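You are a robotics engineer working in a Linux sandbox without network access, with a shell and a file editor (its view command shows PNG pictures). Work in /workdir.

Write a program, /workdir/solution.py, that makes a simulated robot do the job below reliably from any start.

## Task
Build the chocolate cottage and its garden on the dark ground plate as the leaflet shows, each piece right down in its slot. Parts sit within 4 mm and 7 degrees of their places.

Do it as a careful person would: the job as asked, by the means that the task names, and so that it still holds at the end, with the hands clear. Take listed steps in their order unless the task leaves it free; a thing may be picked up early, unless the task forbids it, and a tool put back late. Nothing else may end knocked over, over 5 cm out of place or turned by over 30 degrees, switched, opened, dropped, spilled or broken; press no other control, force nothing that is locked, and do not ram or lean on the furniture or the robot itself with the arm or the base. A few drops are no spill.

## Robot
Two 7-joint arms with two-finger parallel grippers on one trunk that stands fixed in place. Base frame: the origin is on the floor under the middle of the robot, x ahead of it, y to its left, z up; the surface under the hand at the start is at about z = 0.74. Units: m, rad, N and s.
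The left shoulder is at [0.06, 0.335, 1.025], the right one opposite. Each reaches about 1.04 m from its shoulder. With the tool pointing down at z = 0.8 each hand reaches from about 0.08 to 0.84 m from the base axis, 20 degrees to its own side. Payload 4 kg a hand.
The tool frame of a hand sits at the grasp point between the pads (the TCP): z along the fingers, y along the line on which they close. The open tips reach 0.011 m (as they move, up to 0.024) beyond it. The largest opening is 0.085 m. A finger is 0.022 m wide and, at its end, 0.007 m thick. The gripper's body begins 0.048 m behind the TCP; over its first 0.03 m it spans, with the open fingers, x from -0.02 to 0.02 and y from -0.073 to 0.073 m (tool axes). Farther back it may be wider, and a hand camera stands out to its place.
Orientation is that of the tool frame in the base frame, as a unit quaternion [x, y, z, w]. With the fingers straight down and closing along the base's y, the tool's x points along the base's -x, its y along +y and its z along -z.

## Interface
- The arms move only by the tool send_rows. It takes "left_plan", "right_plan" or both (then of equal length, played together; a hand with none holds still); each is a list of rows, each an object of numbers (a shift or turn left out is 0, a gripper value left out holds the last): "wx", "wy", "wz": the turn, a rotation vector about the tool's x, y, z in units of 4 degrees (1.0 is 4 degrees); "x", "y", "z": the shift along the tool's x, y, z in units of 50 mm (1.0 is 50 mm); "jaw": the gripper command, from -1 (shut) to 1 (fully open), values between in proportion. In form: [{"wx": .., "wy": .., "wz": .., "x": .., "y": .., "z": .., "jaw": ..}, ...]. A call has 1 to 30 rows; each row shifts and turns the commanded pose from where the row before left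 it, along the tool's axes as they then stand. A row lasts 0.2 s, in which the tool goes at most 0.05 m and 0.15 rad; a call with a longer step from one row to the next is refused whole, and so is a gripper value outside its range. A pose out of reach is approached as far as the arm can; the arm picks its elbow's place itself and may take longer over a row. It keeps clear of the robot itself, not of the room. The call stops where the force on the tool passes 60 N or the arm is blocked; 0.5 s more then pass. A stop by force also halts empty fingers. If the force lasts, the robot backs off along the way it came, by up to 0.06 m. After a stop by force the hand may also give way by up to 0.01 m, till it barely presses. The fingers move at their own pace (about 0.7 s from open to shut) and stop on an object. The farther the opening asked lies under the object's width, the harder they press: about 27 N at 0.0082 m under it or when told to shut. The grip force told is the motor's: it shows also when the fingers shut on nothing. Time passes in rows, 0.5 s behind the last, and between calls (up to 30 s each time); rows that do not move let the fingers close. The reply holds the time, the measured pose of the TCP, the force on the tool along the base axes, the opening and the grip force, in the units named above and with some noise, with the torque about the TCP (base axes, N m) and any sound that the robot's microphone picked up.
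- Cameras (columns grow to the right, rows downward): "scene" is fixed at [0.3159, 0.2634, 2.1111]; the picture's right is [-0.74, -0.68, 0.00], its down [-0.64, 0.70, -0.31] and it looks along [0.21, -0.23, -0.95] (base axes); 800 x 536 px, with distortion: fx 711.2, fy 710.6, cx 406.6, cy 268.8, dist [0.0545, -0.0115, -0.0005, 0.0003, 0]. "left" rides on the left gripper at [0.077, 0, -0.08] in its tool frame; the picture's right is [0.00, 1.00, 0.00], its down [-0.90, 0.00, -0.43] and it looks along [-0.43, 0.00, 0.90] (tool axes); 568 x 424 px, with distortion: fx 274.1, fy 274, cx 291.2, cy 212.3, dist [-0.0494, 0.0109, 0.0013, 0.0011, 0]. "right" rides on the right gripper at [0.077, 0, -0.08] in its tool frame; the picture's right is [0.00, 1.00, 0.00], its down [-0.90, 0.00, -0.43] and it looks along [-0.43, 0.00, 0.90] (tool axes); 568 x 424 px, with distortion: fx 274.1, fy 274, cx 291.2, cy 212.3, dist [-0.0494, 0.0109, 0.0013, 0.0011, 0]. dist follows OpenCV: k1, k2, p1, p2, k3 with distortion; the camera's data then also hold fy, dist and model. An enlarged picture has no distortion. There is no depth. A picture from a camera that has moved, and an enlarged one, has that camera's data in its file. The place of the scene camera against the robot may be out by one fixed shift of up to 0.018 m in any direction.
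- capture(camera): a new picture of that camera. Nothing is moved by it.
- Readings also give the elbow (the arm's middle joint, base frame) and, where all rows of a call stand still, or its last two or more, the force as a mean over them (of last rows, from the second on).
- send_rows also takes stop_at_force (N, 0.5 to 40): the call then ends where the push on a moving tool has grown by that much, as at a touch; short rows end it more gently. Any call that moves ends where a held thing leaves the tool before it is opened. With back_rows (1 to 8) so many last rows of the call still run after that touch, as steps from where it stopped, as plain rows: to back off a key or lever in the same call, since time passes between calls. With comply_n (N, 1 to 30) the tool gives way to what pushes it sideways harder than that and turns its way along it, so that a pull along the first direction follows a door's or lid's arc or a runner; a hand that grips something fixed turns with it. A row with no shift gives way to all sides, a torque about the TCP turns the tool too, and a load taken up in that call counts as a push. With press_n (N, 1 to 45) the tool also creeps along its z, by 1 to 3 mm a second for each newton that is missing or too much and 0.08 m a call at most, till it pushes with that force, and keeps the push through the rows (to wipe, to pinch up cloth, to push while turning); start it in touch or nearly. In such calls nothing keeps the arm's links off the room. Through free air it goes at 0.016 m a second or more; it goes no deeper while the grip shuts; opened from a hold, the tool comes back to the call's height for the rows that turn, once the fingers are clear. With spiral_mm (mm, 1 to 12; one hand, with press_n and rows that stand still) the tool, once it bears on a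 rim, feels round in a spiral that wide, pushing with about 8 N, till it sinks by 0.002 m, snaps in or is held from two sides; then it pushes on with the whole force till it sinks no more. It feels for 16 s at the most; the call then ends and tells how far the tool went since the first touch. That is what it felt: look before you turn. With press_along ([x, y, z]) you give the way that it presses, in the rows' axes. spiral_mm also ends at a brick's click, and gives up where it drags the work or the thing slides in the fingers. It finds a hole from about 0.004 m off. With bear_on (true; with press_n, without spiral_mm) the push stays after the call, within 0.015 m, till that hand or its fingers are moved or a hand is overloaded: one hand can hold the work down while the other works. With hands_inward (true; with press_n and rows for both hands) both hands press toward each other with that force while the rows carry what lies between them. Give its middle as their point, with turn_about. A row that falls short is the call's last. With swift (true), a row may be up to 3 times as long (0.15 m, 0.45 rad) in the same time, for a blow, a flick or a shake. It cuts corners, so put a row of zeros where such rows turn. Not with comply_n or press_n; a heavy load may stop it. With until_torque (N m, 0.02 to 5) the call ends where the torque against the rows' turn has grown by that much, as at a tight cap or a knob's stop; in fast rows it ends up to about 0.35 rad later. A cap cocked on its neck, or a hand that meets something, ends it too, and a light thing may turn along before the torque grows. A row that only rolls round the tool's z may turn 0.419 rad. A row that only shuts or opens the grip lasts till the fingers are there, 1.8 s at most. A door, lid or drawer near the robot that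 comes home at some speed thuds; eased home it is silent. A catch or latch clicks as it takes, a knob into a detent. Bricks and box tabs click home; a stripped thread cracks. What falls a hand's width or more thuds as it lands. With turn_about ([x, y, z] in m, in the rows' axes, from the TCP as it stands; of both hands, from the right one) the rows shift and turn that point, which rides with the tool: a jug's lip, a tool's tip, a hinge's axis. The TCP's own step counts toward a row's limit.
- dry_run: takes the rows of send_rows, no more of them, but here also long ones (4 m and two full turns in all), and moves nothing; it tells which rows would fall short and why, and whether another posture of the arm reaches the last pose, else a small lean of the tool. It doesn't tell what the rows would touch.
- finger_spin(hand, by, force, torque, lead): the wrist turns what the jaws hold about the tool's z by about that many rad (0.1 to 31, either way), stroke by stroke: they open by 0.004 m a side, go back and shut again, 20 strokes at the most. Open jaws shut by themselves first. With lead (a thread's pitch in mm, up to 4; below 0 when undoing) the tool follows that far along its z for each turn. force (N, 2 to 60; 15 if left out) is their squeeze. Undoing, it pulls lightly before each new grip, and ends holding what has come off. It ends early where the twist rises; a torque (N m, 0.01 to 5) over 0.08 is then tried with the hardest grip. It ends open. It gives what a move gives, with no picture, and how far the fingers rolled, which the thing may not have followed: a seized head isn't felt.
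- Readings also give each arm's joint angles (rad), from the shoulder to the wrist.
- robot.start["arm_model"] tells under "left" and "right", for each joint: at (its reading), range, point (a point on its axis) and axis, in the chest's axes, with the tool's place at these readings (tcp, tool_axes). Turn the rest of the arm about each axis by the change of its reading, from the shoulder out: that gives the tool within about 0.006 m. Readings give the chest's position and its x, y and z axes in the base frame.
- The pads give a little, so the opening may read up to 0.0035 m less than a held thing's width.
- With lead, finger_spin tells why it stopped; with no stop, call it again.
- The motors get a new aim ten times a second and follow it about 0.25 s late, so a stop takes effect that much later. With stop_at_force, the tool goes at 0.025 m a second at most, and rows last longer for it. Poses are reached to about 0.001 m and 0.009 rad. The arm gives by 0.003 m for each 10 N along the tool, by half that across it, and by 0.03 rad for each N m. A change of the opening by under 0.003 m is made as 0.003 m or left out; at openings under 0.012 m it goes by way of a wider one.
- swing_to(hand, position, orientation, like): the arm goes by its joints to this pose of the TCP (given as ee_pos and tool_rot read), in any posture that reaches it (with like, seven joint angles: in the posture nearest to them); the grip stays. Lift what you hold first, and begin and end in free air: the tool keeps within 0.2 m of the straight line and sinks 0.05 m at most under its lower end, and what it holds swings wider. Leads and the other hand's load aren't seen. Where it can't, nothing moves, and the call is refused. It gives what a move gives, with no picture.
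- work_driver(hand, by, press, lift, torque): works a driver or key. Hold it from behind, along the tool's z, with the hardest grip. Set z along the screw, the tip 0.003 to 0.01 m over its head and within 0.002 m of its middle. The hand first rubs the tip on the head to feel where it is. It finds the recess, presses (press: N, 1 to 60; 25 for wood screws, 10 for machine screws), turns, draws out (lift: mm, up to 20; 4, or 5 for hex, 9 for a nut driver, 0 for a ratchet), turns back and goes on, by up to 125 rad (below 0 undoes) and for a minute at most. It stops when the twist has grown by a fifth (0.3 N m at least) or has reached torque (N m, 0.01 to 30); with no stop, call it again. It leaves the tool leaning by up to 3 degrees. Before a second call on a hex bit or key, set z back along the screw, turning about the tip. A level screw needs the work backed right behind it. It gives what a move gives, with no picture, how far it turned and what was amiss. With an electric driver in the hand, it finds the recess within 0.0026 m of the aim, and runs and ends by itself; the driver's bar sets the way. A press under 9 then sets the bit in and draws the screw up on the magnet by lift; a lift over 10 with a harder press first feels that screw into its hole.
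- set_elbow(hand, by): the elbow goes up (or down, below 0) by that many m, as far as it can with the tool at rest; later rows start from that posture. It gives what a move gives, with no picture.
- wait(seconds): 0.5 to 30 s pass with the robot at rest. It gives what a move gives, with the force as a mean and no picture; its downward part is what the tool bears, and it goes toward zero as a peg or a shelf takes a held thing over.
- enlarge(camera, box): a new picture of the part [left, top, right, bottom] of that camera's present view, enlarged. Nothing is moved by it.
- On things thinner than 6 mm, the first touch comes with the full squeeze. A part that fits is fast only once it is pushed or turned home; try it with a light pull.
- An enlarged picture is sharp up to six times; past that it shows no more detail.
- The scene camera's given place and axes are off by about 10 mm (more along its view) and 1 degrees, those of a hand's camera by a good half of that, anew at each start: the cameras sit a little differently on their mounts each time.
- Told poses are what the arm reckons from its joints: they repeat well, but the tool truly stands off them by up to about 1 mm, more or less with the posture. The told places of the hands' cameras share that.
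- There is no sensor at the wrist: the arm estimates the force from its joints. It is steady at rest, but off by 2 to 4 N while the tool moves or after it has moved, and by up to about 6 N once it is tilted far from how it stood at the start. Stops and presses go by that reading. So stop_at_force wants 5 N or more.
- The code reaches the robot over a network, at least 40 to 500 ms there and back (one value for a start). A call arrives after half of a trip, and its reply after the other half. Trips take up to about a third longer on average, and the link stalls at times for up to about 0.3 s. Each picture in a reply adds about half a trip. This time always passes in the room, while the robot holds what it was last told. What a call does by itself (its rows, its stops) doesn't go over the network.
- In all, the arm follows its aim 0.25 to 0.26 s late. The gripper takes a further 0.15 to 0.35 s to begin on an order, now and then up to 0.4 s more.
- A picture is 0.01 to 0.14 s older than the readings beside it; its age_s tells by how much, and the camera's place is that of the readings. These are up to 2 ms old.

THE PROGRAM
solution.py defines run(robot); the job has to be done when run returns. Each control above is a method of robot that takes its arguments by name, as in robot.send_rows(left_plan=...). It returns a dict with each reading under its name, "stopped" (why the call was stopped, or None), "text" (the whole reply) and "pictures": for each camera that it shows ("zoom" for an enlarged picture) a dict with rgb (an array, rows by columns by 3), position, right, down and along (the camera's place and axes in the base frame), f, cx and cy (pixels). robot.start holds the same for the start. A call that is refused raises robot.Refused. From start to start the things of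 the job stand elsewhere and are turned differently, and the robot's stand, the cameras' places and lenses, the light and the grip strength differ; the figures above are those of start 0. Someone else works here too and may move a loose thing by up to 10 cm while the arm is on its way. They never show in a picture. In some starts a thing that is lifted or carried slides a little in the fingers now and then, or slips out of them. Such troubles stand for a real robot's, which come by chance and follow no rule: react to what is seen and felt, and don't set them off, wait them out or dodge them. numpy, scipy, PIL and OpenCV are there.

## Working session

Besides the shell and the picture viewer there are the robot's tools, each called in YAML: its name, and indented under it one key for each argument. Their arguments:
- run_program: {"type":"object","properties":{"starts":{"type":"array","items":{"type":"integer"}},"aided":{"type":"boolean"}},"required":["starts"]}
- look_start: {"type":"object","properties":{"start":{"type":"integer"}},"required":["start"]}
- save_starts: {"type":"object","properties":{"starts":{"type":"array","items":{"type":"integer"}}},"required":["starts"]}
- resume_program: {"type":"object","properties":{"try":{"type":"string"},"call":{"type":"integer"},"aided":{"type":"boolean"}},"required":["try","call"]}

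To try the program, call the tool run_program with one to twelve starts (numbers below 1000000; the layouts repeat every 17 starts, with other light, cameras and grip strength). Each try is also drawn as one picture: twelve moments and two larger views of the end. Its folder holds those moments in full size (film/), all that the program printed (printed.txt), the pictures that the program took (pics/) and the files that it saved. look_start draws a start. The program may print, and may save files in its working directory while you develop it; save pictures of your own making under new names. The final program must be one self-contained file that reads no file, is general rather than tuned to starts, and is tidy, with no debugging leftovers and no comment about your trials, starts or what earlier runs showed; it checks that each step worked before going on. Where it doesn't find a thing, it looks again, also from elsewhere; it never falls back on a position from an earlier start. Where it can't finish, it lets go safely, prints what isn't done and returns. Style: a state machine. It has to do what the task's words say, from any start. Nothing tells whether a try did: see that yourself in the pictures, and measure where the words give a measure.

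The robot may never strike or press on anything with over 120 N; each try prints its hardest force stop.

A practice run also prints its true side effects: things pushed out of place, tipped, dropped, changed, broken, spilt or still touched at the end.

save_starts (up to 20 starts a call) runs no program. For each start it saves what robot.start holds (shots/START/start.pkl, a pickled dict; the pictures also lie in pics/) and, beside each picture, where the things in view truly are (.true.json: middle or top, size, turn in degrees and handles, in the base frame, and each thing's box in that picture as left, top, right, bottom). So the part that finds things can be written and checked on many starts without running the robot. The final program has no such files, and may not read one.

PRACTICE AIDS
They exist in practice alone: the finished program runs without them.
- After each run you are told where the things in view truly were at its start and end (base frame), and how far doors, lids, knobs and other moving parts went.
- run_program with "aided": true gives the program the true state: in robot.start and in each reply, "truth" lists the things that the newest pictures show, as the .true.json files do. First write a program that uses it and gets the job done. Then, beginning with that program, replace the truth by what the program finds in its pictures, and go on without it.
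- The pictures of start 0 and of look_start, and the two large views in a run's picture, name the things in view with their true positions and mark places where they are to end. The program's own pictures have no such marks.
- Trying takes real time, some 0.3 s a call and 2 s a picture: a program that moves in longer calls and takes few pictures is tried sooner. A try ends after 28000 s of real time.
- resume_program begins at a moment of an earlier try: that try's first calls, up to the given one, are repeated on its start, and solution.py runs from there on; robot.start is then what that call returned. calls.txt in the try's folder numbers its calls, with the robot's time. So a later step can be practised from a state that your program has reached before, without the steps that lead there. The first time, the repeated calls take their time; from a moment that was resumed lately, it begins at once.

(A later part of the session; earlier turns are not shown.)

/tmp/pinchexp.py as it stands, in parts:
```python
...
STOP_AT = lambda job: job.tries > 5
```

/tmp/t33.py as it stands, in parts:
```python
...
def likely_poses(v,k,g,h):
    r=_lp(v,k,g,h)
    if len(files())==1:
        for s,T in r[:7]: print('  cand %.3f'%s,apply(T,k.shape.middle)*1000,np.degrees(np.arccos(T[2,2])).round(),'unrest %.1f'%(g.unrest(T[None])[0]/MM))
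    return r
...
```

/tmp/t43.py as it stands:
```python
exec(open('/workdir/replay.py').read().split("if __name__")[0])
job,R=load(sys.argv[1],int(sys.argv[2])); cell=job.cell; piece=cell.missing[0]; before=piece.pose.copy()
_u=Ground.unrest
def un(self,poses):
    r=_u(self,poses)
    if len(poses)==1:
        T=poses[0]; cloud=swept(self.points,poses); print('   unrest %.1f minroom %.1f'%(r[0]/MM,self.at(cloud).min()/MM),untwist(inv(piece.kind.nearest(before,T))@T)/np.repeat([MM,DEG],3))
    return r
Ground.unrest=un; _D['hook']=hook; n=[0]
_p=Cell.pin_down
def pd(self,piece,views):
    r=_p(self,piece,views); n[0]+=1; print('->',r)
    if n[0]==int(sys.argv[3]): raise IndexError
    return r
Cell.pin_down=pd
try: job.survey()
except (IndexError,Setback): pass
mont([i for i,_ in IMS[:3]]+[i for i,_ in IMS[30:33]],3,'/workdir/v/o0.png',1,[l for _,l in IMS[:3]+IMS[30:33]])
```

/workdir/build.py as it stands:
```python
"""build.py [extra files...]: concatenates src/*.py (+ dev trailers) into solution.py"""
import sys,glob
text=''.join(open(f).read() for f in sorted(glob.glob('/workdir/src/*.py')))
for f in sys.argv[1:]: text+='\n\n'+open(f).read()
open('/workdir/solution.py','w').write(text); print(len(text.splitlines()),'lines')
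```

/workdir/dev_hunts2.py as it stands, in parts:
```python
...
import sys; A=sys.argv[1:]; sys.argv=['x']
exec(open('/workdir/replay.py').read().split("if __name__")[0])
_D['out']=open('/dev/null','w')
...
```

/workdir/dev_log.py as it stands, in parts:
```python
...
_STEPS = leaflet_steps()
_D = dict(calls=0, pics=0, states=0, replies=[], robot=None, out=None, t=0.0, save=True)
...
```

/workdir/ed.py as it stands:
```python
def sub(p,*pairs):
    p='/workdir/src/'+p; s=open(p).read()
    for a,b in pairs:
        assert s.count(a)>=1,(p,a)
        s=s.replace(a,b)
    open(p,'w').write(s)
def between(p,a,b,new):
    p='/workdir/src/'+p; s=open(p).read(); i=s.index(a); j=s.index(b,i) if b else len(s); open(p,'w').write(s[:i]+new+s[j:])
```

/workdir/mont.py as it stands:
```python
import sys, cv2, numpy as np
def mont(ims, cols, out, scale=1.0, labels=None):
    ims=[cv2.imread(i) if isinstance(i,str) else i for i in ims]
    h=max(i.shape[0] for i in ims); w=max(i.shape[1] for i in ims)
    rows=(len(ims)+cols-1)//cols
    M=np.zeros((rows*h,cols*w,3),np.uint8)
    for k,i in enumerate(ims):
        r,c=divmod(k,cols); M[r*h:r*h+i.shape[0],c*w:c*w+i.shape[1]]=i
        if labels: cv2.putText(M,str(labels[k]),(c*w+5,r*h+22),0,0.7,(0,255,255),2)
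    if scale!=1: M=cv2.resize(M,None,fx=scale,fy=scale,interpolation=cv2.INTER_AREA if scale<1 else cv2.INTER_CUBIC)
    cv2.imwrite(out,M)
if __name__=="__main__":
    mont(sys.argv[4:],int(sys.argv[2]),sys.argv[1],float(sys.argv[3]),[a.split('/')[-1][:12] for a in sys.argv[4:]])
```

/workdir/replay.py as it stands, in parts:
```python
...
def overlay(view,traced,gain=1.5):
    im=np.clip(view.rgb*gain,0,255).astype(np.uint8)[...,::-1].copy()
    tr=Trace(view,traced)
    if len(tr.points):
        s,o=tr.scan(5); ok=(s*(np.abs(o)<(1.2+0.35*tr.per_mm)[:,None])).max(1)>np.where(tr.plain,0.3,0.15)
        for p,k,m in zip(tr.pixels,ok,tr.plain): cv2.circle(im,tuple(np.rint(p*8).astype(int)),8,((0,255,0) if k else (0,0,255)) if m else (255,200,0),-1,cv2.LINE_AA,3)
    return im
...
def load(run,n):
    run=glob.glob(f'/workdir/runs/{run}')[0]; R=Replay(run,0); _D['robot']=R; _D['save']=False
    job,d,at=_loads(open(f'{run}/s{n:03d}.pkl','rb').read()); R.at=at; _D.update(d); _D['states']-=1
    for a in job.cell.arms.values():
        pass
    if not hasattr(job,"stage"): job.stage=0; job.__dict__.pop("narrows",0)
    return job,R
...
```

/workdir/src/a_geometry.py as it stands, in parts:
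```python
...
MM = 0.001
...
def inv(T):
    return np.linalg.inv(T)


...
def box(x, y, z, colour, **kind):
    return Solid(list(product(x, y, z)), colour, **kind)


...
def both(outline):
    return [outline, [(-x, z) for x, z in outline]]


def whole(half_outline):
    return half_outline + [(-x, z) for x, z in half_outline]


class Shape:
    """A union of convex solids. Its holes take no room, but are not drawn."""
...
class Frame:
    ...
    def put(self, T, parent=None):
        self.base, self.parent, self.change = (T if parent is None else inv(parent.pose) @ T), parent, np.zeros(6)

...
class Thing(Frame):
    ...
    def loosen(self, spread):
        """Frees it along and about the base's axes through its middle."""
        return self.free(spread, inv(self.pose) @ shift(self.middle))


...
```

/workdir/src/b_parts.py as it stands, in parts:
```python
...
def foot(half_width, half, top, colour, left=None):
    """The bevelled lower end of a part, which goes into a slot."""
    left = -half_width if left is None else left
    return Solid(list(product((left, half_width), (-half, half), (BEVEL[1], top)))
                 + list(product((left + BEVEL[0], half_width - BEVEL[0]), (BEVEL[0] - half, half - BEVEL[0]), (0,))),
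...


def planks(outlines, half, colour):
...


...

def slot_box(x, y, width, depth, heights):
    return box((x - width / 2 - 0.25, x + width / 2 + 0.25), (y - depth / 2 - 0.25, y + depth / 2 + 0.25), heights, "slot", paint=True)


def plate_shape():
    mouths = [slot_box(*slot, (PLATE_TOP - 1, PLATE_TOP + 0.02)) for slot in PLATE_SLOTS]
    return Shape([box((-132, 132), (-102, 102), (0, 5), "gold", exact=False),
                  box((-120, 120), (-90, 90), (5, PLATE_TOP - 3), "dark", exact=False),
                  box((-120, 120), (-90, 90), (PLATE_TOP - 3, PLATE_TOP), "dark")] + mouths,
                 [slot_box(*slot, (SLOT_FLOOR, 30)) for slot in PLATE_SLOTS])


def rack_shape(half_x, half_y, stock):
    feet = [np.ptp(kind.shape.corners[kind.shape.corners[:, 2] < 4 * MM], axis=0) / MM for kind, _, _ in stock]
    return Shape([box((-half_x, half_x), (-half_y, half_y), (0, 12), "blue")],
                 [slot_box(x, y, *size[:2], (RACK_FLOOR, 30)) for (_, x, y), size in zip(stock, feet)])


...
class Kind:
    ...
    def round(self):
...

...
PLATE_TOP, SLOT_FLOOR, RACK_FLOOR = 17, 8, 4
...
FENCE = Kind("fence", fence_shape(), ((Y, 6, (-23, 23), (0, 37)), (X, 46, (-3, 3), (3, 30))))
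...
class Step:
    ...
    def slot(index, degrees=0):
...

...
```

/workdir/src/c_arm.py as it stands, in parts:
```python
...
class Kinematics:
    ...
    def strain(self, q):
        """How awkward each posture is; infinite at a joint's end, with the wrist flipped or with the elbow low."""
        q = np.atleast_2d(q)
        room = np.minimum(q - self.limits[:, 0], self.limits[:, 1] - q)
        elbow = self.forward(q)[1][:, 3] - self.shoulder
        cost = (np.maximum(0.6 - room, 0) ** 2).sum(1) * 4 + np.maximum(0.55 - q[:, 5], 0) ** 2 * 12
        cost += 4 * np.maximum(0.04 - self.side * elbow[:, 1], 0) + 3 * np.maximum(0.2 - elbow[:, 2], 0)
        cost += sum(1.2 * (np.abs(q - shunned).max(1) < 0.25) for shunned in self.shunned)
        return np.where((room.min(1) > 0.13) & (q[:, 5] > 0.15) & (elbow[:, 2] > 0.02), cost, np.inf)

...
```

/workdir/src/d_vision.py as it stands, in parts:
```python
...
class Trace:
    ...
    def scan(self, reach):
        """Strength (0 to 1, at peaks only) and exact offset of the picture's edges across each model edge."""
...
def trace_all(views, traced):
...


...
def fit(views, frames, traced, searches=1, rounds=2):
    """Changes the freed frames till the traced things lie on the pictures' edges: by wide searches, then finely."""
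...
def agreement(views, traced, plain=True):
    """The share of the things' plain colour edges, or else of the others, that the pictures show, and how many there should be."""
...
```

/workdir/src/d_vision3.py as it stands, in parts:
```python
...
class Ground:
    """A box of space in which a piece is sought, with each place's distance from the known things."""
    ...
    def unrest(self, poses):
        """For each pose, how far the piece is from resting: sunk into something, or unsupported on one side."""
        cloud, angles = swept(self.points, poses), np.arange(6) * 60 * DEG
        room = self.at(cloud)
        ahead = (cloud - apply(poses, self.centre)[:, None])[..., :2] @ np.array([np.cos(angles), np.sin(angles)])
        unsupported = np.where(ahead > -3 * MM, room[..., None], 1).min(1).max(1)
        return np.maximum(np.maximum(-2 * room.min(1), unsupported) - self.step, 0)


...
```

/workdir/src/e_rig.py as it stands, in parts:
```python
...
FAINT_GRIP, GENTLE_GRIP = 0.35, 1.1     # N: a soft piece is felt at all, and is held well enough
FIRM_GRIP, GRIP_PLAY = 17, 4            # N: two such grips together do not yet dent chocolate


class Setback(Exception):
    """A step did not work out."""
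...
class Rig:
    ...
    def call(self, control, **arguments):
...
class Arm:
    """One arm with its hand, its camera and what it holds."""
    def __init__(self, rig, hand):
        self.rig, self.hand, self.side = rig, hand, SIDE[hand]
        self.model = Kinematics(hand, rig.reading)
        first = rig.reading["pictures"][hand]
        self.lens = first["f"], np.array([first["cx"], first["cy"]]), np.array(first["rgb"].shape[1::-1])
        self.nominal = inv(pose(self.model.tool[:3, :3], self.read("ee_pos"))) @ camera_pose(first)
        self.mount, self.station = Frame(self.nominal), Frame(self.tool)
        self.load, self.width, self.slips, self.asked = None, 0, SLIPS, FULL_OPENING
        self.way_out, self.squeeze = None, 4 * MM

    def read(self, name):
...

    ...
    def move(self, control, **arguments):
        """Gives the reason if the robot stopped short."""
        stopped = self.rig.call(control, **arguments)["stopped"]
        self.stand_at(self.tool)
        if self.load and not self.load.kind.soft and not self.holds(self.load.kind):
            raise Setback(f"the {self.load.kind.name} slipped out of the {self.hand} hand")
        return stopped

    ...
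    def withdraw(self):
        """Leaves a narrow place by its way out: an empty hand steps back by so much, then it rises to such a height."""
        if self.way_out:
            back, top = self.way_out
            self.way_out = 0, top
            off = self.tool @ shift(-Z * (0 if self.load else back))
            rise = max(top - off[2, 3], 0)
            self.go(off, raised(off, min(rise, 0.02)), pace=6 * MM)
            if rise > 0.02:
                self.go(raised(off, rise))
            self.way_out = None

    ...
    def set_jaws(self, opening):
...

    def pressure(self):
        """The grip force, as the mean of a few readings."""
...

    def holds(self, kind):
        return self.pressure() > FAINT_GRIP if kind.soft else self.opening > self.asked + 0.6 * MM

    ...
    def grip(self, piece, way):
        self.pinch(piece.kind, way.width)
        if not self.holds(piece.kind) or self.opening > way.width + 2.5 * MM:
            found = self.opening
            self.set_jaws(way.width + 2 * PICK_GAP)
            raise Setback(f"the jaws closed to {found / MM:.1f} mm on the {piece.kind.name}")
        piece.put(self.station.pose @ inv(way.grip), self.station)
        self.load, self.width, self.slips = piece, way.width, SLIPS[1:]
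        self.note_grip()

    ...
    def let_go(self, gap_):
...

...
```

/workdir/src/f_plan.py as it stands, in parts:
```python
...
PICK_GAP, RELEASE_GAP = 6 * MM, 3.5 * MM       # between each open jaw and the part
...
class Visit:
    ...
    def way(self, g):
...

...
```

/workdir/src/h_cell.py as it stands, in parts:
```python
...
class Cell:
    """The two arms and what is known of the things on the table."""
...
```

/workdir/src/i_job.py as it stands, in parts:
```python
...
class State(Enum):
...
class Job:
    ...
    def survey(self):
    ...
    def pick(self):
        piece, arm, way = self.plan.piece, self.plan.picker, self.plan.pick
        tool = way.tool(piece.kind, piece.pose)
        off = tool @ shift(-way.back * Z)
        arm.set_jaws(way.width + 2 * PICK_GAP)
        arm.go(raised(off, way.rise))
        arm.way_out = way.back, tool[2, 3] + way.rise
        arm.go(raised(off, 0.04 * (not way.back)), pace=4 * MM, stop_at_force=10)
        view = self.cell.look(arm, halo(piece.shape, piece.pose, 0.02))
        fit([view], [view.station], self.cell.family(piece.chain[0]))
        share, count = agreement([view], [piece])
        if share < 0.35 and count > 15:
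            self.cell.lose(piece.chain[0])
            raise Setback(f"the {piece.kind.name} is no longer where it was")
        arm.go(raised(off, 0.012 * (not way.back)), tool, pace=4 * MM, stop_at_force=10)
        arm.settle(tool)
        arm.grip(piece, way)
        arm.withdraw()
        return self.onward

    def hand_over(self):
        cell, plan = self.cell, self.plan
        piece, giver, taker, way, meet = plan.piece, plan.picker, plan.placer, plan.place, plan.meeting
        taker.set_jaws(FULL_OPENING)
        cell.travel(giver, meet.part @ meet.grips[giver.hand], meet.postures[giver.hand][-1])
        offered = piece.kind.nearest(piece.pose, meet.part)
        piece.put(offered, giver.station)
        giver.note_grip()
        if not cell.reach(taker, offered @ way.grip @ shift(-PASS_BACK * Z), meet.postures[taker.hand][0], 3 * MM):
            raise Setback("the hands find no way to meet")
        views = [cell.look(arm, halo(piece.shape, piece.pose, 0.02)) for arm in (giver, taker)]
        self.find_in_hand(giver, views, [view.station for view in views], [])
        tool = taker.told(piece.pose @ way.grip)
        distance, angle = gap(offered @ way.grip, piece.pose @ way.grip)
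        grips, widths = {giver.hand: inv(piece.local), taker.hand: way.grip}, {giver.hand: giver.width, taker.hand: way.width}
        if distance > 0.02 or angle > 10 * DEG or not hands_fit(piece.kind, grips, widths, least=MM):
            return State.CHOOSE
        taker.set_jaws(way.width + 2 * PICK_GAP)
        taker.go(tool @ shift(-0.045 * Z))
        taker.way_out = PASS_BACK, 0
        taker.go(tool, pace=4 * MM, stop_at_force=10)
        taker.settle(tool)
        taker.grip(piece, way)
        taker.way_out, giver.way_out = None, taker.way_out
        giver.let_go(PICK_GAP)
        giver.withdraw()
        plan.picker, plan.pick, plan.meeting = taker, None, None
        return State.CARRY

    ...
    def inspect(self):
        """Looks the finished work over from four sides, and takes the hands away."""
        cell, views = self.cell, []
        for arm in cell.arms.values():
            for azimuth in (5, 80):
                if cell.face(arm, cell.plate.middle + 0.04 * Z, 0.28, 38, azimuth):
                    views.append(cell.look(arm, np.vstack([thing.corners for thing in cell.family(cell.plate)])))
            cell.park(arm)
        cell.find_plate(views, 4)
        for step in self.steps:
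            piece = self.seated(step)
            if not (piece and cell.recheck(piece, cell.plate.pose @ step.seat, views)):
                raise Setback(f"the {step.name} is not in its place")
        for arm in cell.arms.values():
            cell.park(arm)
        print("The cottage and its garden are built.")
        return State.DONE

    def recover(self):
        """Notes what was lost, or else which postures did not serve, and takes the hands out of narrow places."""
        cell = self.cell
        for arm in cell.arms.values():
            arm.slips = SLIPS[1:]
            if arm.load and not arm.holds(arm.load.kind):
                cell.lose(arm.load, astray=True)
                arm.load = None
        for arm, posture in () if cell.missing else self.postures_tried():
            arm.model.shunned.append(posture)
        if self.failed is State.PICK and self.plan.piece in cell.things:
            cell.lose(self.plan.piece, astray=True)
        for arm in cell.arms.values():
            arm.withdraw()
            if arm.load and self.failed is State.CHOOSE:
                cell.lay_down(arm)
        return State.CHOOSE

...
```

run_program:
  starts: [41]
  aided: true

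```text
start 41: the program ran to its end; ended at 390 s after 207 calls; force stops 0; side effects: ct tree0 is still touched; picture: runs/024_start41/film.png
truly, at the start (base frame, m): chocolate ground plate middle [0.674, -0.057, 0.748], turned -90.0 degrees; chocolate gable middle [0.694, 0.29, 0.792], turned -89.0 degrees; chocolate gable middle [0.644, 0.289, 0.792], turned -89.0 degrees; chocolate side wall middle [0.594, 0.289, 0.775], turned -89.0 degrees; chocolate side wall middle [0.544, 0.288, 0.775], turned -89.0 degrees; pink chocolate door middle [0.546, 0.168, 0.77], turned -89.0 degrees; chocolate chimney middle [0.681, 0.17, 0.799], turned -89.0 degrees; toadstool stalk middle [0.611, 0.169, 0.76], turned -89.0 degrees; lower tree half middle [0.668, -0.336, 0.787], turned -99.0 degrees; upper tree half middle [0.654, -0.425, 0.794], turned -99.0 degrees; chocolate fence middle [0.619, -0.328, 0.762], turned -99.0 degrees; chocolate fence middle [0.605, -0.417, 0.762], turned -99.0 degrees; chocolate fence middle [0.569, -0.321, 0.762], turned -99.0 degrees; chocolate roof middle [0.786, -0.275, 0.749], turned -77.0 degrees; chocolate roof middle [0.807, -0.376, 0.749], turned -103.0 degrees; wafer roll middle [0.822, -0.474, 0.745], turned -115.0 degrees
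truly, at the end (base frame, m): chocolate ground plate middle [0.674, -0.057, 0.748], turned -90.0 degrees; chocolate gable middle [0.694, 0.29, 0.792], turned -89.0 degrees; chocolate gable middle [0.742, -0.062, 0.796], turned -90.0 degrees; chocolate side wall middle [0.594, 0.289, 0.775], turned -89.0 degrees; chocolate side wall middle [0.544, 0.288, 0.775], turned -89.0 degrees; pink chocolate door middle [0.546, 0.168, 0.77], turned -89.0 degrees; chocolate chimney middle [0.681, 0.17, 0.799], turned -89.0 degrees; toadstool stalk middle [0.611, 0.169, 0.76], turned -89.0 degrees; lower tree half middle [0.668, -0.337, 0.909], turned -99.0 degrees; upper tree half middle [0.654, -0.425, 0.794], turned -99.0 degrees; chocolate fence middle [0.619, -0.328, 0.762], turned -99.0 degrees; chocolate fence middle [0.605, -0.417, 0.762], turned -99.0 degrees; chocolate fence middle [0.569, -0.321, 0.762], turned -99.0 degrees; chocolate roof middle [0.786, -0.275, 0.749], turned -77.0 degrees; chocolate roof middle [0.807, -0.376, 0.749], turned -103.0 degrees; wafer roll middle [0.822, -0.474, 0.745], turned -115.0 degrees
gable ask 7.0: 8.2 6/6N | ask 4.0: 8.2 32/33N | ask 7.0: 8.2 31/30N
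gable ask 2.0: 8.2 37/36N | ask 5.5: 8.2 37/36N
gable ask 6.2: 8.2 8/8N
gable ask 7.5: 8.2 3/3N | ask 4.4: 8.2 21/21N
gable ask 0.0: 8.2 44/44N | ask 6.0: 8.2 13/13N
gable ask 0.0: 8.2 43/44N | ask 5.0: 8.2 15/15N
gable ask 7.0: 8.2 4/5N | ask 4.0: 8.2 32/33N | ask 7.0: 16.7 0/0N
gable ask 2.0: 8.2 37/37N | ask 5.5: 8.2 37/37N
gable ask 6.2: 8.2 7/8N
gable ask 7.5: 8.2 3/3N | ask 4.4: 8.2 31/31N
gable ask 0.0: 8.2 44/44N | ask 6.0: 8.2 7/13N
gable ask 0.0: 8.2 44/44N | ask 5.0: 8.2 16/16N
The back gable is in its place.
lower ask 5.0: 6.1 4/4N | ask 2.0: 4.4 41/40N | ask 5.0: 5.4 0/0N
lower ask 0.0: 4.4 40/40N | ask 3.5: 4.4 14/15N
lower ask 4.2: 4.4 6/6N
lower ask 5.5: 6.1 0/0N | ask 2.4: 4.4 0/40N
lower ask 0.0: 4.4 40/40N | ask 4.0: 4.4 10/10N
lower ask 0.0: 4.4 40/40N | ask 3.0: 4.4 19/19N
lower ask 5.0: 6.1 0/0N | ask 2.0: 4.4 40/39N | ask 5.0: 4.4 4/3N
lower ask 0.0: 4.4 40/40N | ask 3.5: 4.4 15/14N
lower ask 4.2: 4.4 7/7N
lower ask 5.5: 6.1 0/0N | ask 2.4: 4.4 0/40N
lower ask 0.0: 4.4 40/40N | ask 4.0: 4.4 10/10N
lower ask 0.0: 4.4 41/41N | ask 3.0: 4.4 18/19N
END t 390.3 calls 207 pics 31 cpu 18
```

```bash
cd /workdir
python3 - <<'E'
exec(open('/workdir/ed.py').read())
sub('e_rig.py',
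('''FIRM_GRIP, GRIP_PLAY = 17, 4            # N: two such grips together do not yet dent chocolate
''','''THIN = 10 * MM                          # on thinner things the jaws press either lightly or with all their force
'''),
("self.way_out, self.squeeze = None, 4 * MM","self.way_out = None"))
between('e_rig.py','    def holds(self, kind):','        piece.put(self.station.pose @ inv(way.grip)','''    def holds(self):
        return self.opening > 2 * MM and (self.read("gripper_force") > 2 or self.pressure() > FAINT_GRIP)

    def pinch(self, kind, width):
        """Shuts the jaws on a piece, so gently that it also bears a second hand's grip."""
        for count, squeeze in enumerate(kind.squeezes):
            if count:
                self.set_jaws(width + 2 * RELEASE_GAP)
            self.set_jaws(width - squeeze * MM)
            if self.pressure() > GENTLE_GRIP:
                break
        if not kind.soft:
            first, enough, second = (1.8 * MM, 4.5, width) if width < THIN else (4 * MM, 13, 7.5 * MM)
            self.set_jaws(width - first)
            if self.pressure() < enough:
                self.set_jaws(width - second)

    def tighten(self):
        if self.load and self.width < THIN:
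            self.set_jaws(0)

    def ease(self):
        """Lessens a hard grip on a thin load to about a third."""
        if self.width < THIN and self.pressure() > 24:
            self.set_jaws(self.width - 2.5 * MM)

    def grip(self, piece, way):
        self.pinch(piece.kind, way.width)
        if not self.holds() or self.opening > way.width + 2.5 * MM:
            found = self.opening
            self.set_jaws(way.width + 2 * PICK_GAP)
            raise Setback(f"the jaws closed to {found / MM:.1f} mm on the {piece.kind.name}")
''')
sub('e_rig.py',("not self.holds(self.load.kind)","not self.holds()"))
sub('i_job.py',("arm.holds(arm.load.kind)","arm.holds()"),
("""        arm.grip(piece, way)
        arm.withdraw()""","""        arm.grip(piece, way)
        arm.tighten()
        arm.withdraw()"""),
("""        taker.grip(piece, way)
""","""        giver.ease()
        taker.grip(piece, way)
"""),
("""        giver.let_go(PICK_GAP)
""","""        giver.let_go(PICK_GAP)
        taker.tighten()
"""),
("""        for arm in cell.arms.values():
            arm.withdraw()
            if arm.load and self.failed""","""        for arm in cell.arms.values():
            arm.tighten()
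            arm.withdraw()
            if arm.load and self.failed"""))
sub('c_arm.py',("(q[:, 5] > 0.15) & (elbow[:, 2] > 0.02)","(q[:, 5] > 0) & (elbow[:, 2] > -0.05)"))
sub('b_parts.py',('''def slot_box(x, y, width, depth, heights):
    return box((x - width / 2 - 0.25, x + width / 2 + 0.25), (y - depth / 2 - 0.25, y + depth / 2 + 0.25), heights, "slot", paint=True)
''','''def slot_box(x, y, width, depth, heights, play=0.25):
    return box((x - width / 2 - play, x + width / 2 + play), (y - depth / 2 - play, y + depth / 2 + play), heights, "slot", paint=True)
'''),("slot_box(*slot, (SLOT_FLOOR, 30))","slot_box(*slot, (SLOT_FLOOR, 30), 1)"),("(RACK_FLOOR, 30))","(RACK_FLOOR, 30), 1.5)"))
sub('d_vision3.py',('''"""For each pose, how far the piece is from resting: sunk into something, or unsupported on one side."""''',
'''"""For each pose, how far the piece is from resting: sunk into something, or unsupported on one side and in no slot."""'''),
("room[..., None], 1).min(1).max(1)\n","room[..., None], 1).min(1).max(1) * (room != 0).all(1)\n"))
E
grep -n "HOUSE_RACK, GARDEN" dev_*.py | cut -c1-80; sed -n 1,25p dev_plan2.py; OMP_NUM_THREADS=1 python3 /tmp/t43.py 023_start42 138 1 2>&1 | grep -vE "send_|swing" | cut -c1-150; OMP_NUM_THREADS=1 python3 /tmp/t43.py 023_start47 135 1 2>&1 | grep -vE "send_|swing" | cut -c1-150
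```

```text
dev_log.py:4:HOUSE_RACK, GARDEN_RACK = RACKS
"""dev_plan2.py layouts...: plans every step offline"""
import glob,pickle,time,sys
src=open('/workdir/dev_plan.py').read().split("if __name__")[0].replace('[abcef]_*','*'); exec(src)
def fresh(s):
    class Rb: start=globals()['start'](s)
    job=Job(Rb); cell=job.cell; W=[t for t in layout(s) if t.parent is None]
    for r in list(cell.missing):
        t=[w for w in W if w.kind is r.kind][0]; W.remove(t); r.put(t.pose); cell.missing.remove(r)
    return job
def d(w): return "-" if w is None else "w%.0f t%.0f b%.0f"%(w.width/MM,np.degrees(np.arccos(-(w.part@w.grip)[2,2])),w.back/MM)
if __name__=='__main__':
  for s in map(int,sys.argv[1:]):
    job=fresh(s); cell=job.cell; out=[]
    while job.todo:
        st=job.todo[0]; t=time.process_time()
        try:
            job.choose(); p=job.plan; piece=p.piece
            out.append(f"{st.name[:9]}:{p.cost:.1f}{p.picker.hand[0]}{p.placer.hand[0] if p.meeting else '~' if p.relayed else ''}"+(str(np.round((p.meeting or p.place).part[:3,3]*1000)) if p.meeting or p.relayed else '')+(f'({time.process_time()-t:.0f}s)' if time.process_time()-t>10 else ''))
        except Setback as e:
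            out.append(f'{st.name}:NONE'); piece=[x for x in cell.things if x.kind is st.kind and x.parent is not cell.plate][0]
        piece.put(cell.plate.pose@st.seat,cell.plate)
    print(s,' '.join(out),flush=True)
== 138 SURVEY [upper tree half] call 803 t 0 cpu 0
      agree upper tree half 0.63 n177 pic263
   unrest 0.5 minroom -0.8 [ -2.54  -1.87   3.37 -26.91  10.41  -0.78]
      agree upper tree half 0.61 n151 pic263
   unrest 0.8 minroom -0.9 [  2.9    3.27   3.98  27.19 -11.65   2.74]
      agree upper tree half 0.21 n207 pic263
   unrest 0.0 minroom 0.0 [ -0.73  45.58  95.1  149.16  -8.42   6.36]
      agree upper tree half 0.25 n173 pic263
   unrest 2.9 minroom -1.9 [ -27.04  -39.92   86.83 -148.68    2.92  -35.37]
      agree upper tree half 0.36 n165 pic263
   unrest 2.1 minroom -1.5 [ -19.69  -38.66   82.75 -151.64   -1.44  -22.76]
-> False
== 135 SURVEY [lower tree half] call 1014 t 0 cpu 0
      agree lower tree half 0.59 n145 pic316
   unrest 2.1 minroom -1.6 [ 0.67 -0.53  0.99 -0.21 -0.61  2.04]
      agree lower tree half 0.53 n140 pic316
   unrest 0.7 minroom -0.8 [ 1.26  0.15  1.25 -0.11 -0.84  1.71]
      agree lower tree half 0.26 n141 pic316
   unrest 0.0 minroom -0.4 [   0.82   -0.22   90.14    2.12 -178.83   -0.29]
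      agree lower tree half 0.36 n139 pic316
   unrest 5.9 minroom -3.5 [   9.66    0.41   83.95    2.17 -167.96    1.66]
      agree lower tree half 0.45 n249 pic316
   unrest 0.0 minroom 0.0 [-14.72  -0.36  10.7   -0.56  29.65   1.19]
-> False
```

```bash
cd /workdir; cp v/o0.png /tmp/a47.png; OMP_NUM_THREADS=1 python3 /tmp/t43.py 023_start42 138 1 >/dev/null 2>&1; python3 -c "
import cv2,numpy as np
a=cv2.imread('/tmp/a47.png'); b=cv2.imread('/workdir/v/o0.png'); cv2.imwrite('/workdir/v/o1.png',np.vstack([a,b]))"
```

```text
(no output)
```

View /workdir/v/o1.png

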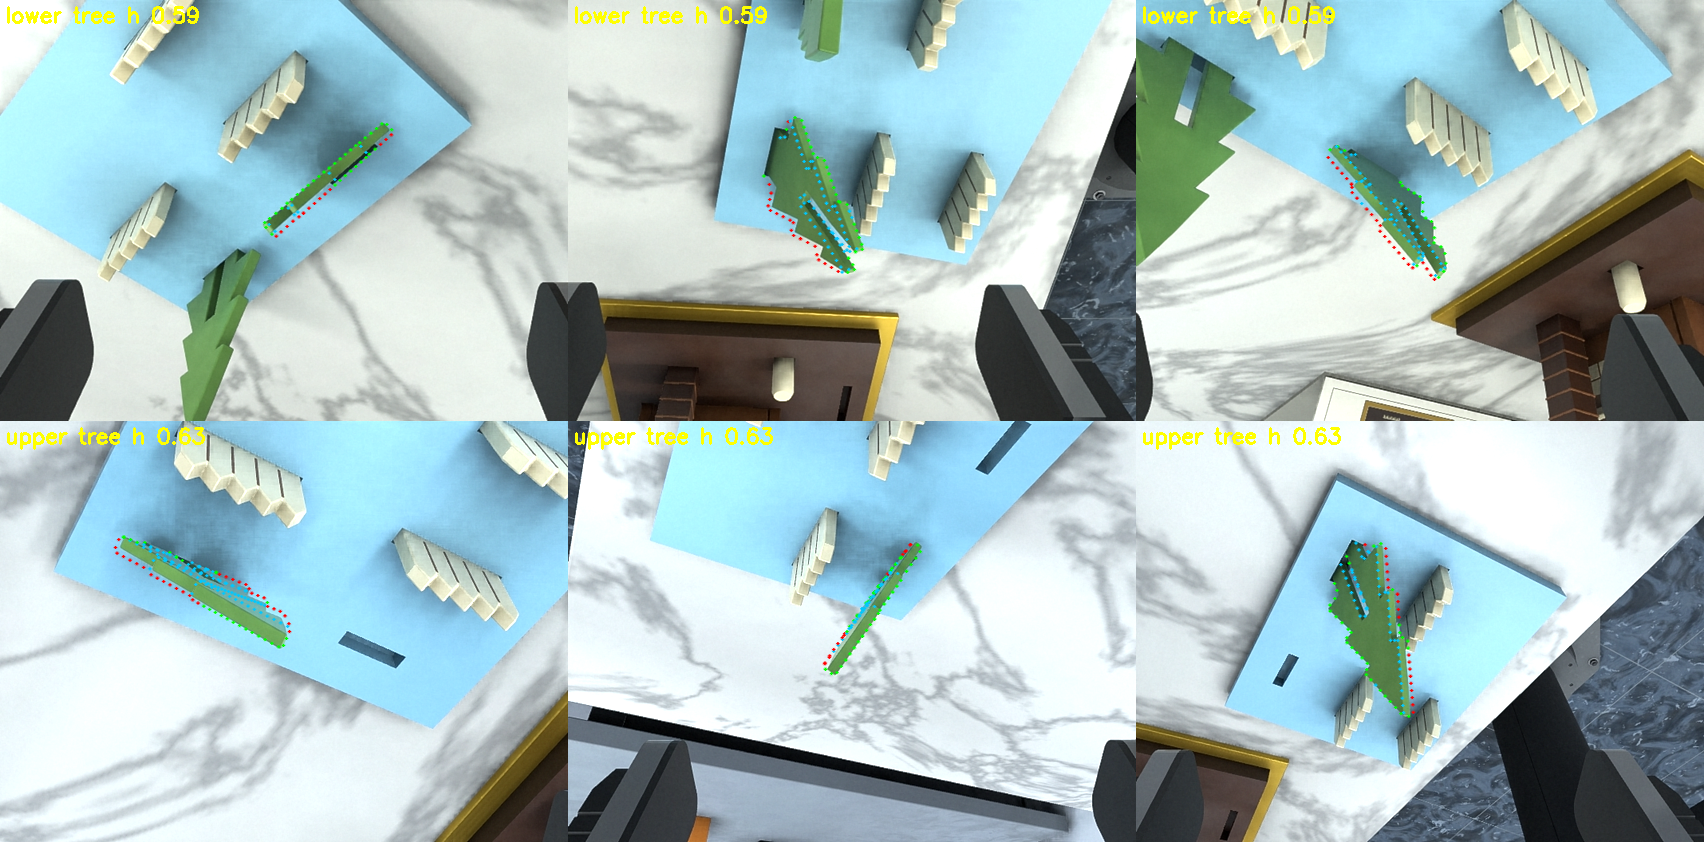

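```bash
cd /workdir; grep -h -A8 "tree half" shots/0/pics/*scene.true.json | tr -d ' \n' | cut -c1-600; echo; cat > /tmp/t44.py <<'E'
exec(open('/workdir/replay.py').read().split("if __name__")[0])
_D['out']=open('/dev/null','w')
def tree(slit,top,h=3,fw=14,sl=3.4,fh=None,ft=18,t0=27.2,t1=22,t2=15.7):
    fh=fh or h
    tiers=[[(t0,ft),(14.5,44)],[(t1,44),(9.7,68)]]
    if slit=="below":
        solids=[foot(fw,fh,ft,"green",left=sl),foot(-sl,fh,ft,"green",left=-fw)]
        outlines=both(tiers[0]+[(sl,44),(sl,ft)])+[whole(tiers[1]),whole([(t2,68),(0,top)])]
    else:
        solids=[foot(fw,fh,ft,"green")]
        outlines=([whole(tiers[0])]+both(tiers[1]+[(sl,68),(sl,44)])+both([(t2,68),(6.6,top),(4.9,top),(sl,68)]))
    return Shape(solids+planks(outlines,h,"green"))
run,st,slit,top=sys.argv[1],int(sys.argv[2]),sys.argv[3],int(sys.argv[4])
job,R=load(run,st); cell=job.cell; piece=cell.missing[0]; sets=[]
def pd(self,piece,views):
    sets.append(views)
    if len(sets)==1:
        span=piece.shape.radius+0.015
        g=Ground(self.things+[self.table],np.maximum(piece.middle-span,(-1,-1,self.level)),piece.middle+span,piece.shape)
        sets.append(likely_poses(views,piece.kind,g,[piece.pose])[0][1])
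    if len(sets)==4: raise IndexError
    return False
Cell.pin_down=pd
try: job.survey()
except (IndexError,Setback): pass
T=sets.pop(1); views=sum(sets,[]); piece.put(T)
def ev(**k):
    piece.shape=tree(slit,top,**k); piece.put(T)
    for v in views: v.station.change=ch[id(v)].copy()
    fit(views,[piece.loosen((2,2,2,3,3,3))],[piece],searches=2)
    fit(views,[piece]+[v.station for v in views],[piece]+cell.things,searches=0)
    res=[]
    for tr in trace_all(views,[piece]):
        s,o=tr.scan(5); d=np.where(s>0.3,np.abs(o),9).min(1)/tr.per_mm; res+=list(np.minimum(d[tr.plain],1))
    return np.mean(res),agreement(views,[piece])[0]
ch={id(v):v.station.change.copy() for v in views}
best=dict(h=2.5,fw=14,sl=3.4,ft=18,t0=27.2,t1=22,t2=15.7)
for name,vals in dict(h=(1.75,2,2.25,2.5,3),fw=(12,13,13.5,14),sl=(2.2,2.6,3,3.4),ft=(17,18,19),t0=(26,26.6,27.2,28),t1=(21,21.5,22,22.7),t2=(15,15.7,16.4)).items():
    r=[ev(**{**best,name:v}) for v in vals]; best[name]=vals[np.argmin([x[0] for x in r])]
    print(name,[(v,round(a,3),round(b,2)) for v,(a,b) in zip(vals,r)],flush=True)
ev(**best); print(best)
mont([overlay(v,[piece]) for v in views[:6]],3,f'/workdir/v/tree_{slit}.png',1,['']*6)
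E
(OMP_NUM_THREADS=1 python3 /tmp/t44.py 023_start42 138 below 101 > /tmp/a.txt 2>&1 &); OMP_NUM_THREADS=1 python3 /tmp/t44.py 023_start47 135 above 87 | sed 's/np.float64//g'; sleep 15; sed 's/np.float64//g' /tmp/a.txt
```

```text
{"time_s":0.0,"things":[{"name":"chocolategroundplate","centre":[0.722,-0.071,0.748],"size":[0.264,0.204,0.017],"yaw":-95.0,"tilt":0,"foot_top_z":[0.74,0.757],"box":[272,177,434,307]},{"name":"chocolategable","centre":[0.709,0.341,0.792],"size":[0.107,0.008,0.096],"yaw":-82.0,"tilt":0,"foot_top_z":[0.744,0.84],"box":[177,372,220,422]},{"name":"chocolategable","centre":[0.66,0.334,0.792],"size":[0.107,0.008,0.096],"yaw":-82.0,"tilt":0,"foot_top_z":[0.744,0.84],"box":[198,387,240,439]},{"name":"chocolatesidewall","centre":[0.61,0.327,0.775],"size":[0.082,0.008,0.063],"yaw":-82.0,"tilt":0,"foot_t

h [(1.75, (0.328), 0.86), (2, (0.311), 0.85), (2.25, (0.381), 0.84), (2.5, (0.537), 0.78), (3, (0.544), 0.59)]
fw [(12, (0.311), 0.83), (13, (0.302), 0.83), (13.5, (0.305), 0.85), (14, (0.311), 0.85)]
sl [(2.2, (0.332), 0.8), (2.6, (0.326), 0.81), (3, (0.321), 0.83), (3.4, (0.302), 0.83)]
ft [(17, (0.321), 0.85), (18, (0.302), 0.83), (19, (0.312), 0.84)]
t0 [(26, (0.288), 0.86), (26.6, (0.294), 0.86), (27.2, (0.302), 0.83), (28, (0.322), 0.83)]
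t1 [(21, (0.285), 0.86), (21.5, (0.28), 0.86), (22, (0.288), 0.86), (22.7, (0.31), 0.86)]
t2 [(15, (0.302), 0.86), (15.7, (0.28), 0.86), (16.4, (0.292), 0.86)]
{'h': 2, 'fw': 13, 'sl': 3.4, 'ft': 18, 't0': 26, 't1': 21.5, 't2': 15.7}
h [(1.75, (0.264), 0.98), (2, (0.204), 0.99), (2.25, (0.256), 0.98), (2.5, (0.385), 0.95), (3, (0.448), 0.74)]
fw [(12, (0.234), 0.96), (13, (0.216), 0.98), (13.5, (0.211), 0.98), (14, (0.204), 0.99)]
sl [(2.2, (0.234), 0.94), (2.6, (0.237), 0.96), (3, (0.225), 0.99), (3.4, (0.204), 0.99)]
ft [(17, (0.202), 0.99), (18, (0.204), 0.99), (19, (0.243), 0.96)]
t0 [(26, (0.195), 0.99), (26.6, (0.184), 0.99), (27.2, (0.202), 0.99), (28, (0.246), 0.95)]
t1 [(21, (0.173), 0.98), (21.5, (0.167), 0.99), (22, (0.184), 0.99), (22.7, (0.221), 0.97)]
t2 [(15, (0.206), 0.98), (15.7, (0.167), 0.99), (16.4, (0.185), 0.98)]
{'h': 2, 'fw': 14, 'sl': 3.4, 'ft': 17, 't0': 26.6, 't1': 21.5, 't2': 15.7}
```

```bash
cd /workdir; python3 -c "
import json,glob
for t in json.load(open(glob.glob('shots/0/pics/*scene.true.json')[0]))['things']: print(t['name'],t['size'],end='; ')
import cv2,numpy as np
a=cv2.imread('v/tree_below.png'); b=cv2.imread('v/tree_above.png'); cv2.imwrite('v/o1.png',np.vstack([a[:a.shape[0]],b[:b.shape[0]//2]]))"
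```

```text
chocolate ground plate [0.264, 0.204, 0.017]; chocolate gable [0.107, 0.008, 0.096]; chocolate gable [0.107, 0.008, 0.096]; chocolate side wall [0.082, 0.008, 0.063]; chocolate side wall [0.082, 0.008, 0.063]; pink chocolate door [0.026, 0.006, 0.052]; chocolate chimney [0.02, 0.02, 0.111]; toadstool stalk [0.014, 0.014, 0.033]; lower tree half [0.054, 0.006, 0.087]; upper tree half [0.054, 0.006, 0.101]; chocolate fence [0.046, 0.006, 0.037]; chocolate fence [0.046, 0.006, 0.037]; chocolate fence [0.046, 0.006, 0.037]; chocolate roof [0.058, 0.116, 0.018]; chocolate roof [0.058, 0.116, 0.018]; wafer roll [0.011, 0.011, 0.11]; 
```

View /workdir/v/o1.png

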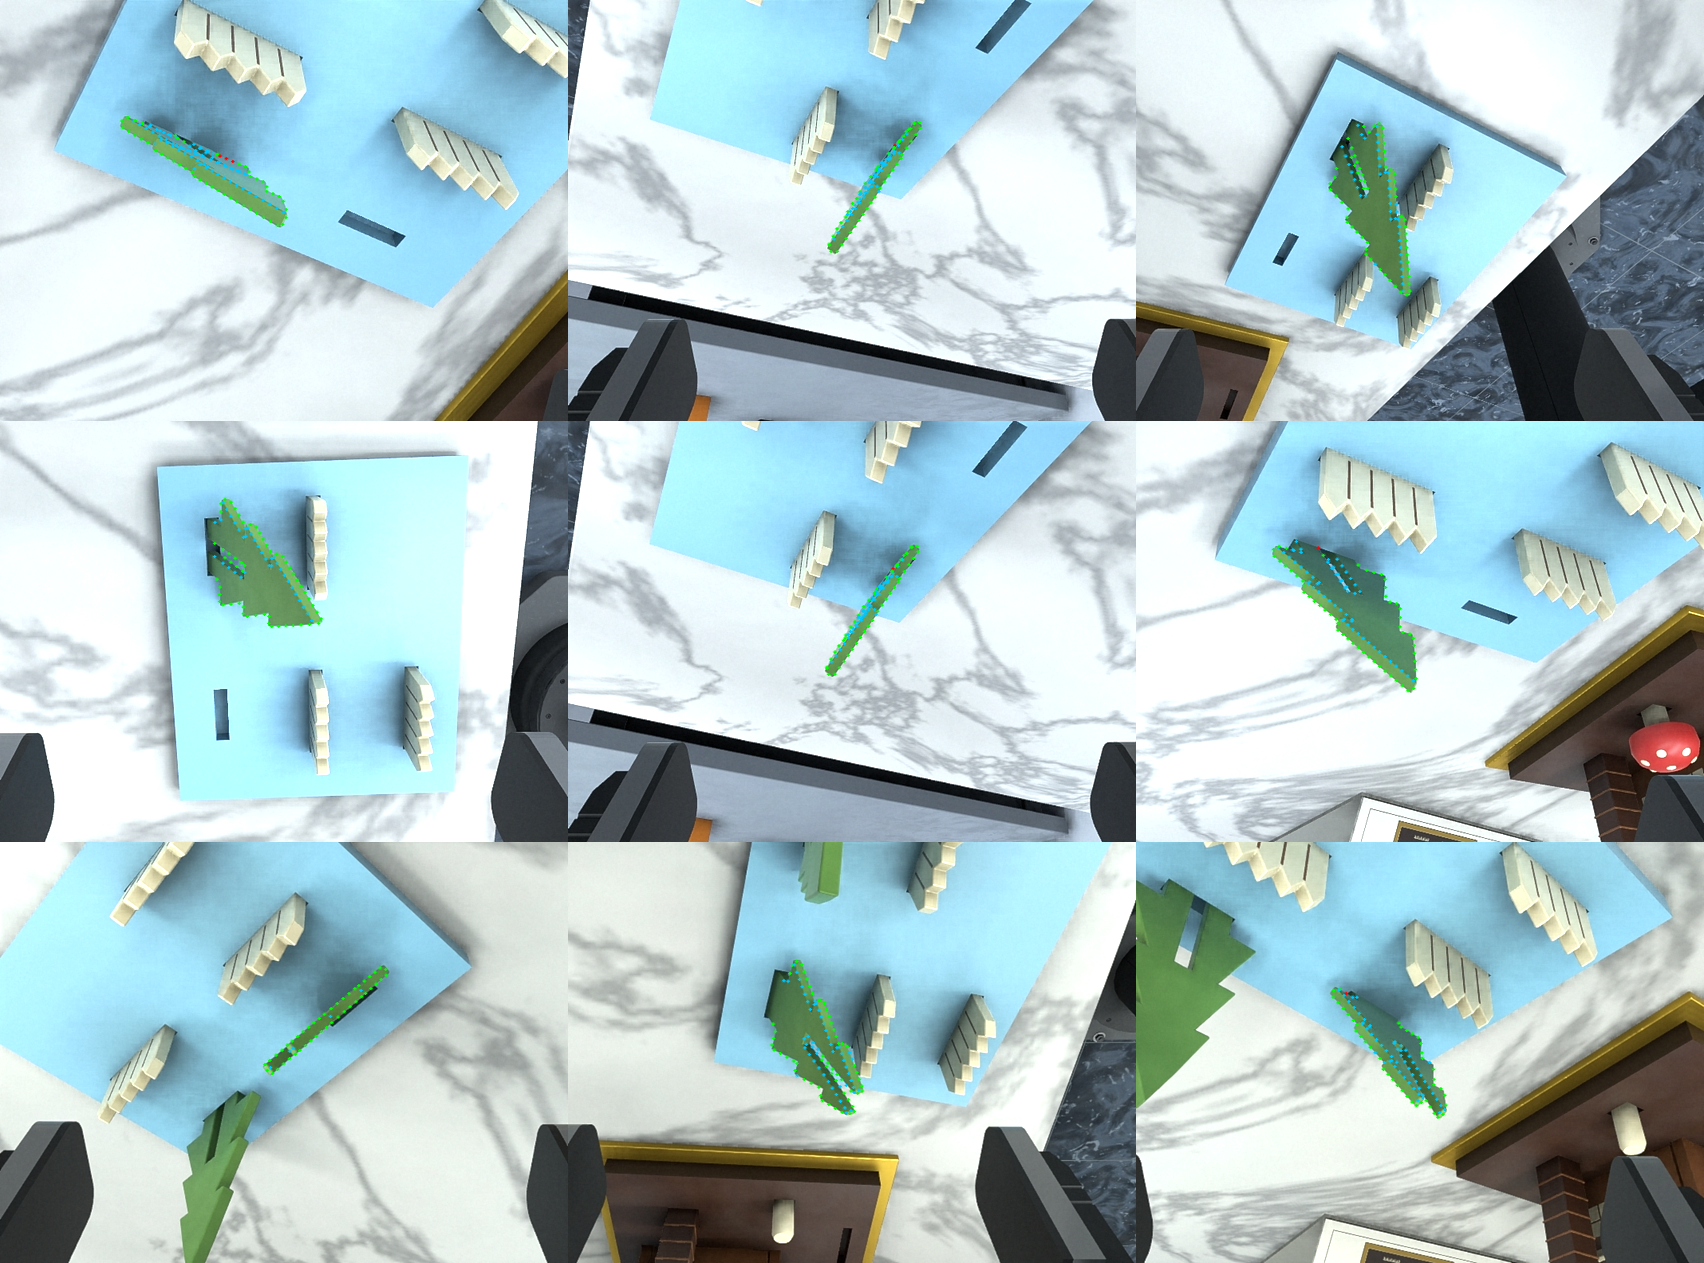

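```bash
cd /workdir; cat > /tmp/pinchexp.py <<'E'
_STEPS[:] = [_STEPS[14], _STEPS[11]]
def _exp_pinch(self, kind, width):
    w = width / MM; out = []
    for s in ([1.4, 1.7, 2.0, 2.3] * 4 if kind is FENCE else [1.4, 1.4, 1.7, 1.7, 1.4]):
        self.set_jaws(width + 12 * MM)
        self.set_jaws(width - s * MM); f0 = self.read("gripper_force")
        f = self.rig.call("wait", seconds=0.7)[f"{self.hand}_gripper_force"]
        out.append(f"{w - s:.1f}: {self.opening / MM:.1f} {f0:.0f}/{f:.0f}N")
    print(kind.name[:5], " | ".join(out))
Arm.pinch = _exp_pinch
_t = Arm.tighten
Arm.tighten = lambda self: _t(self) if self.load and self.load.kind is FENCE else None
STOP_AT = lambda job: job.tries > 4 or job.state is State.INSPECT
E
python3 build.py dev_log.py /tmp/pinchexp.py
```

```text
2765 lines
```

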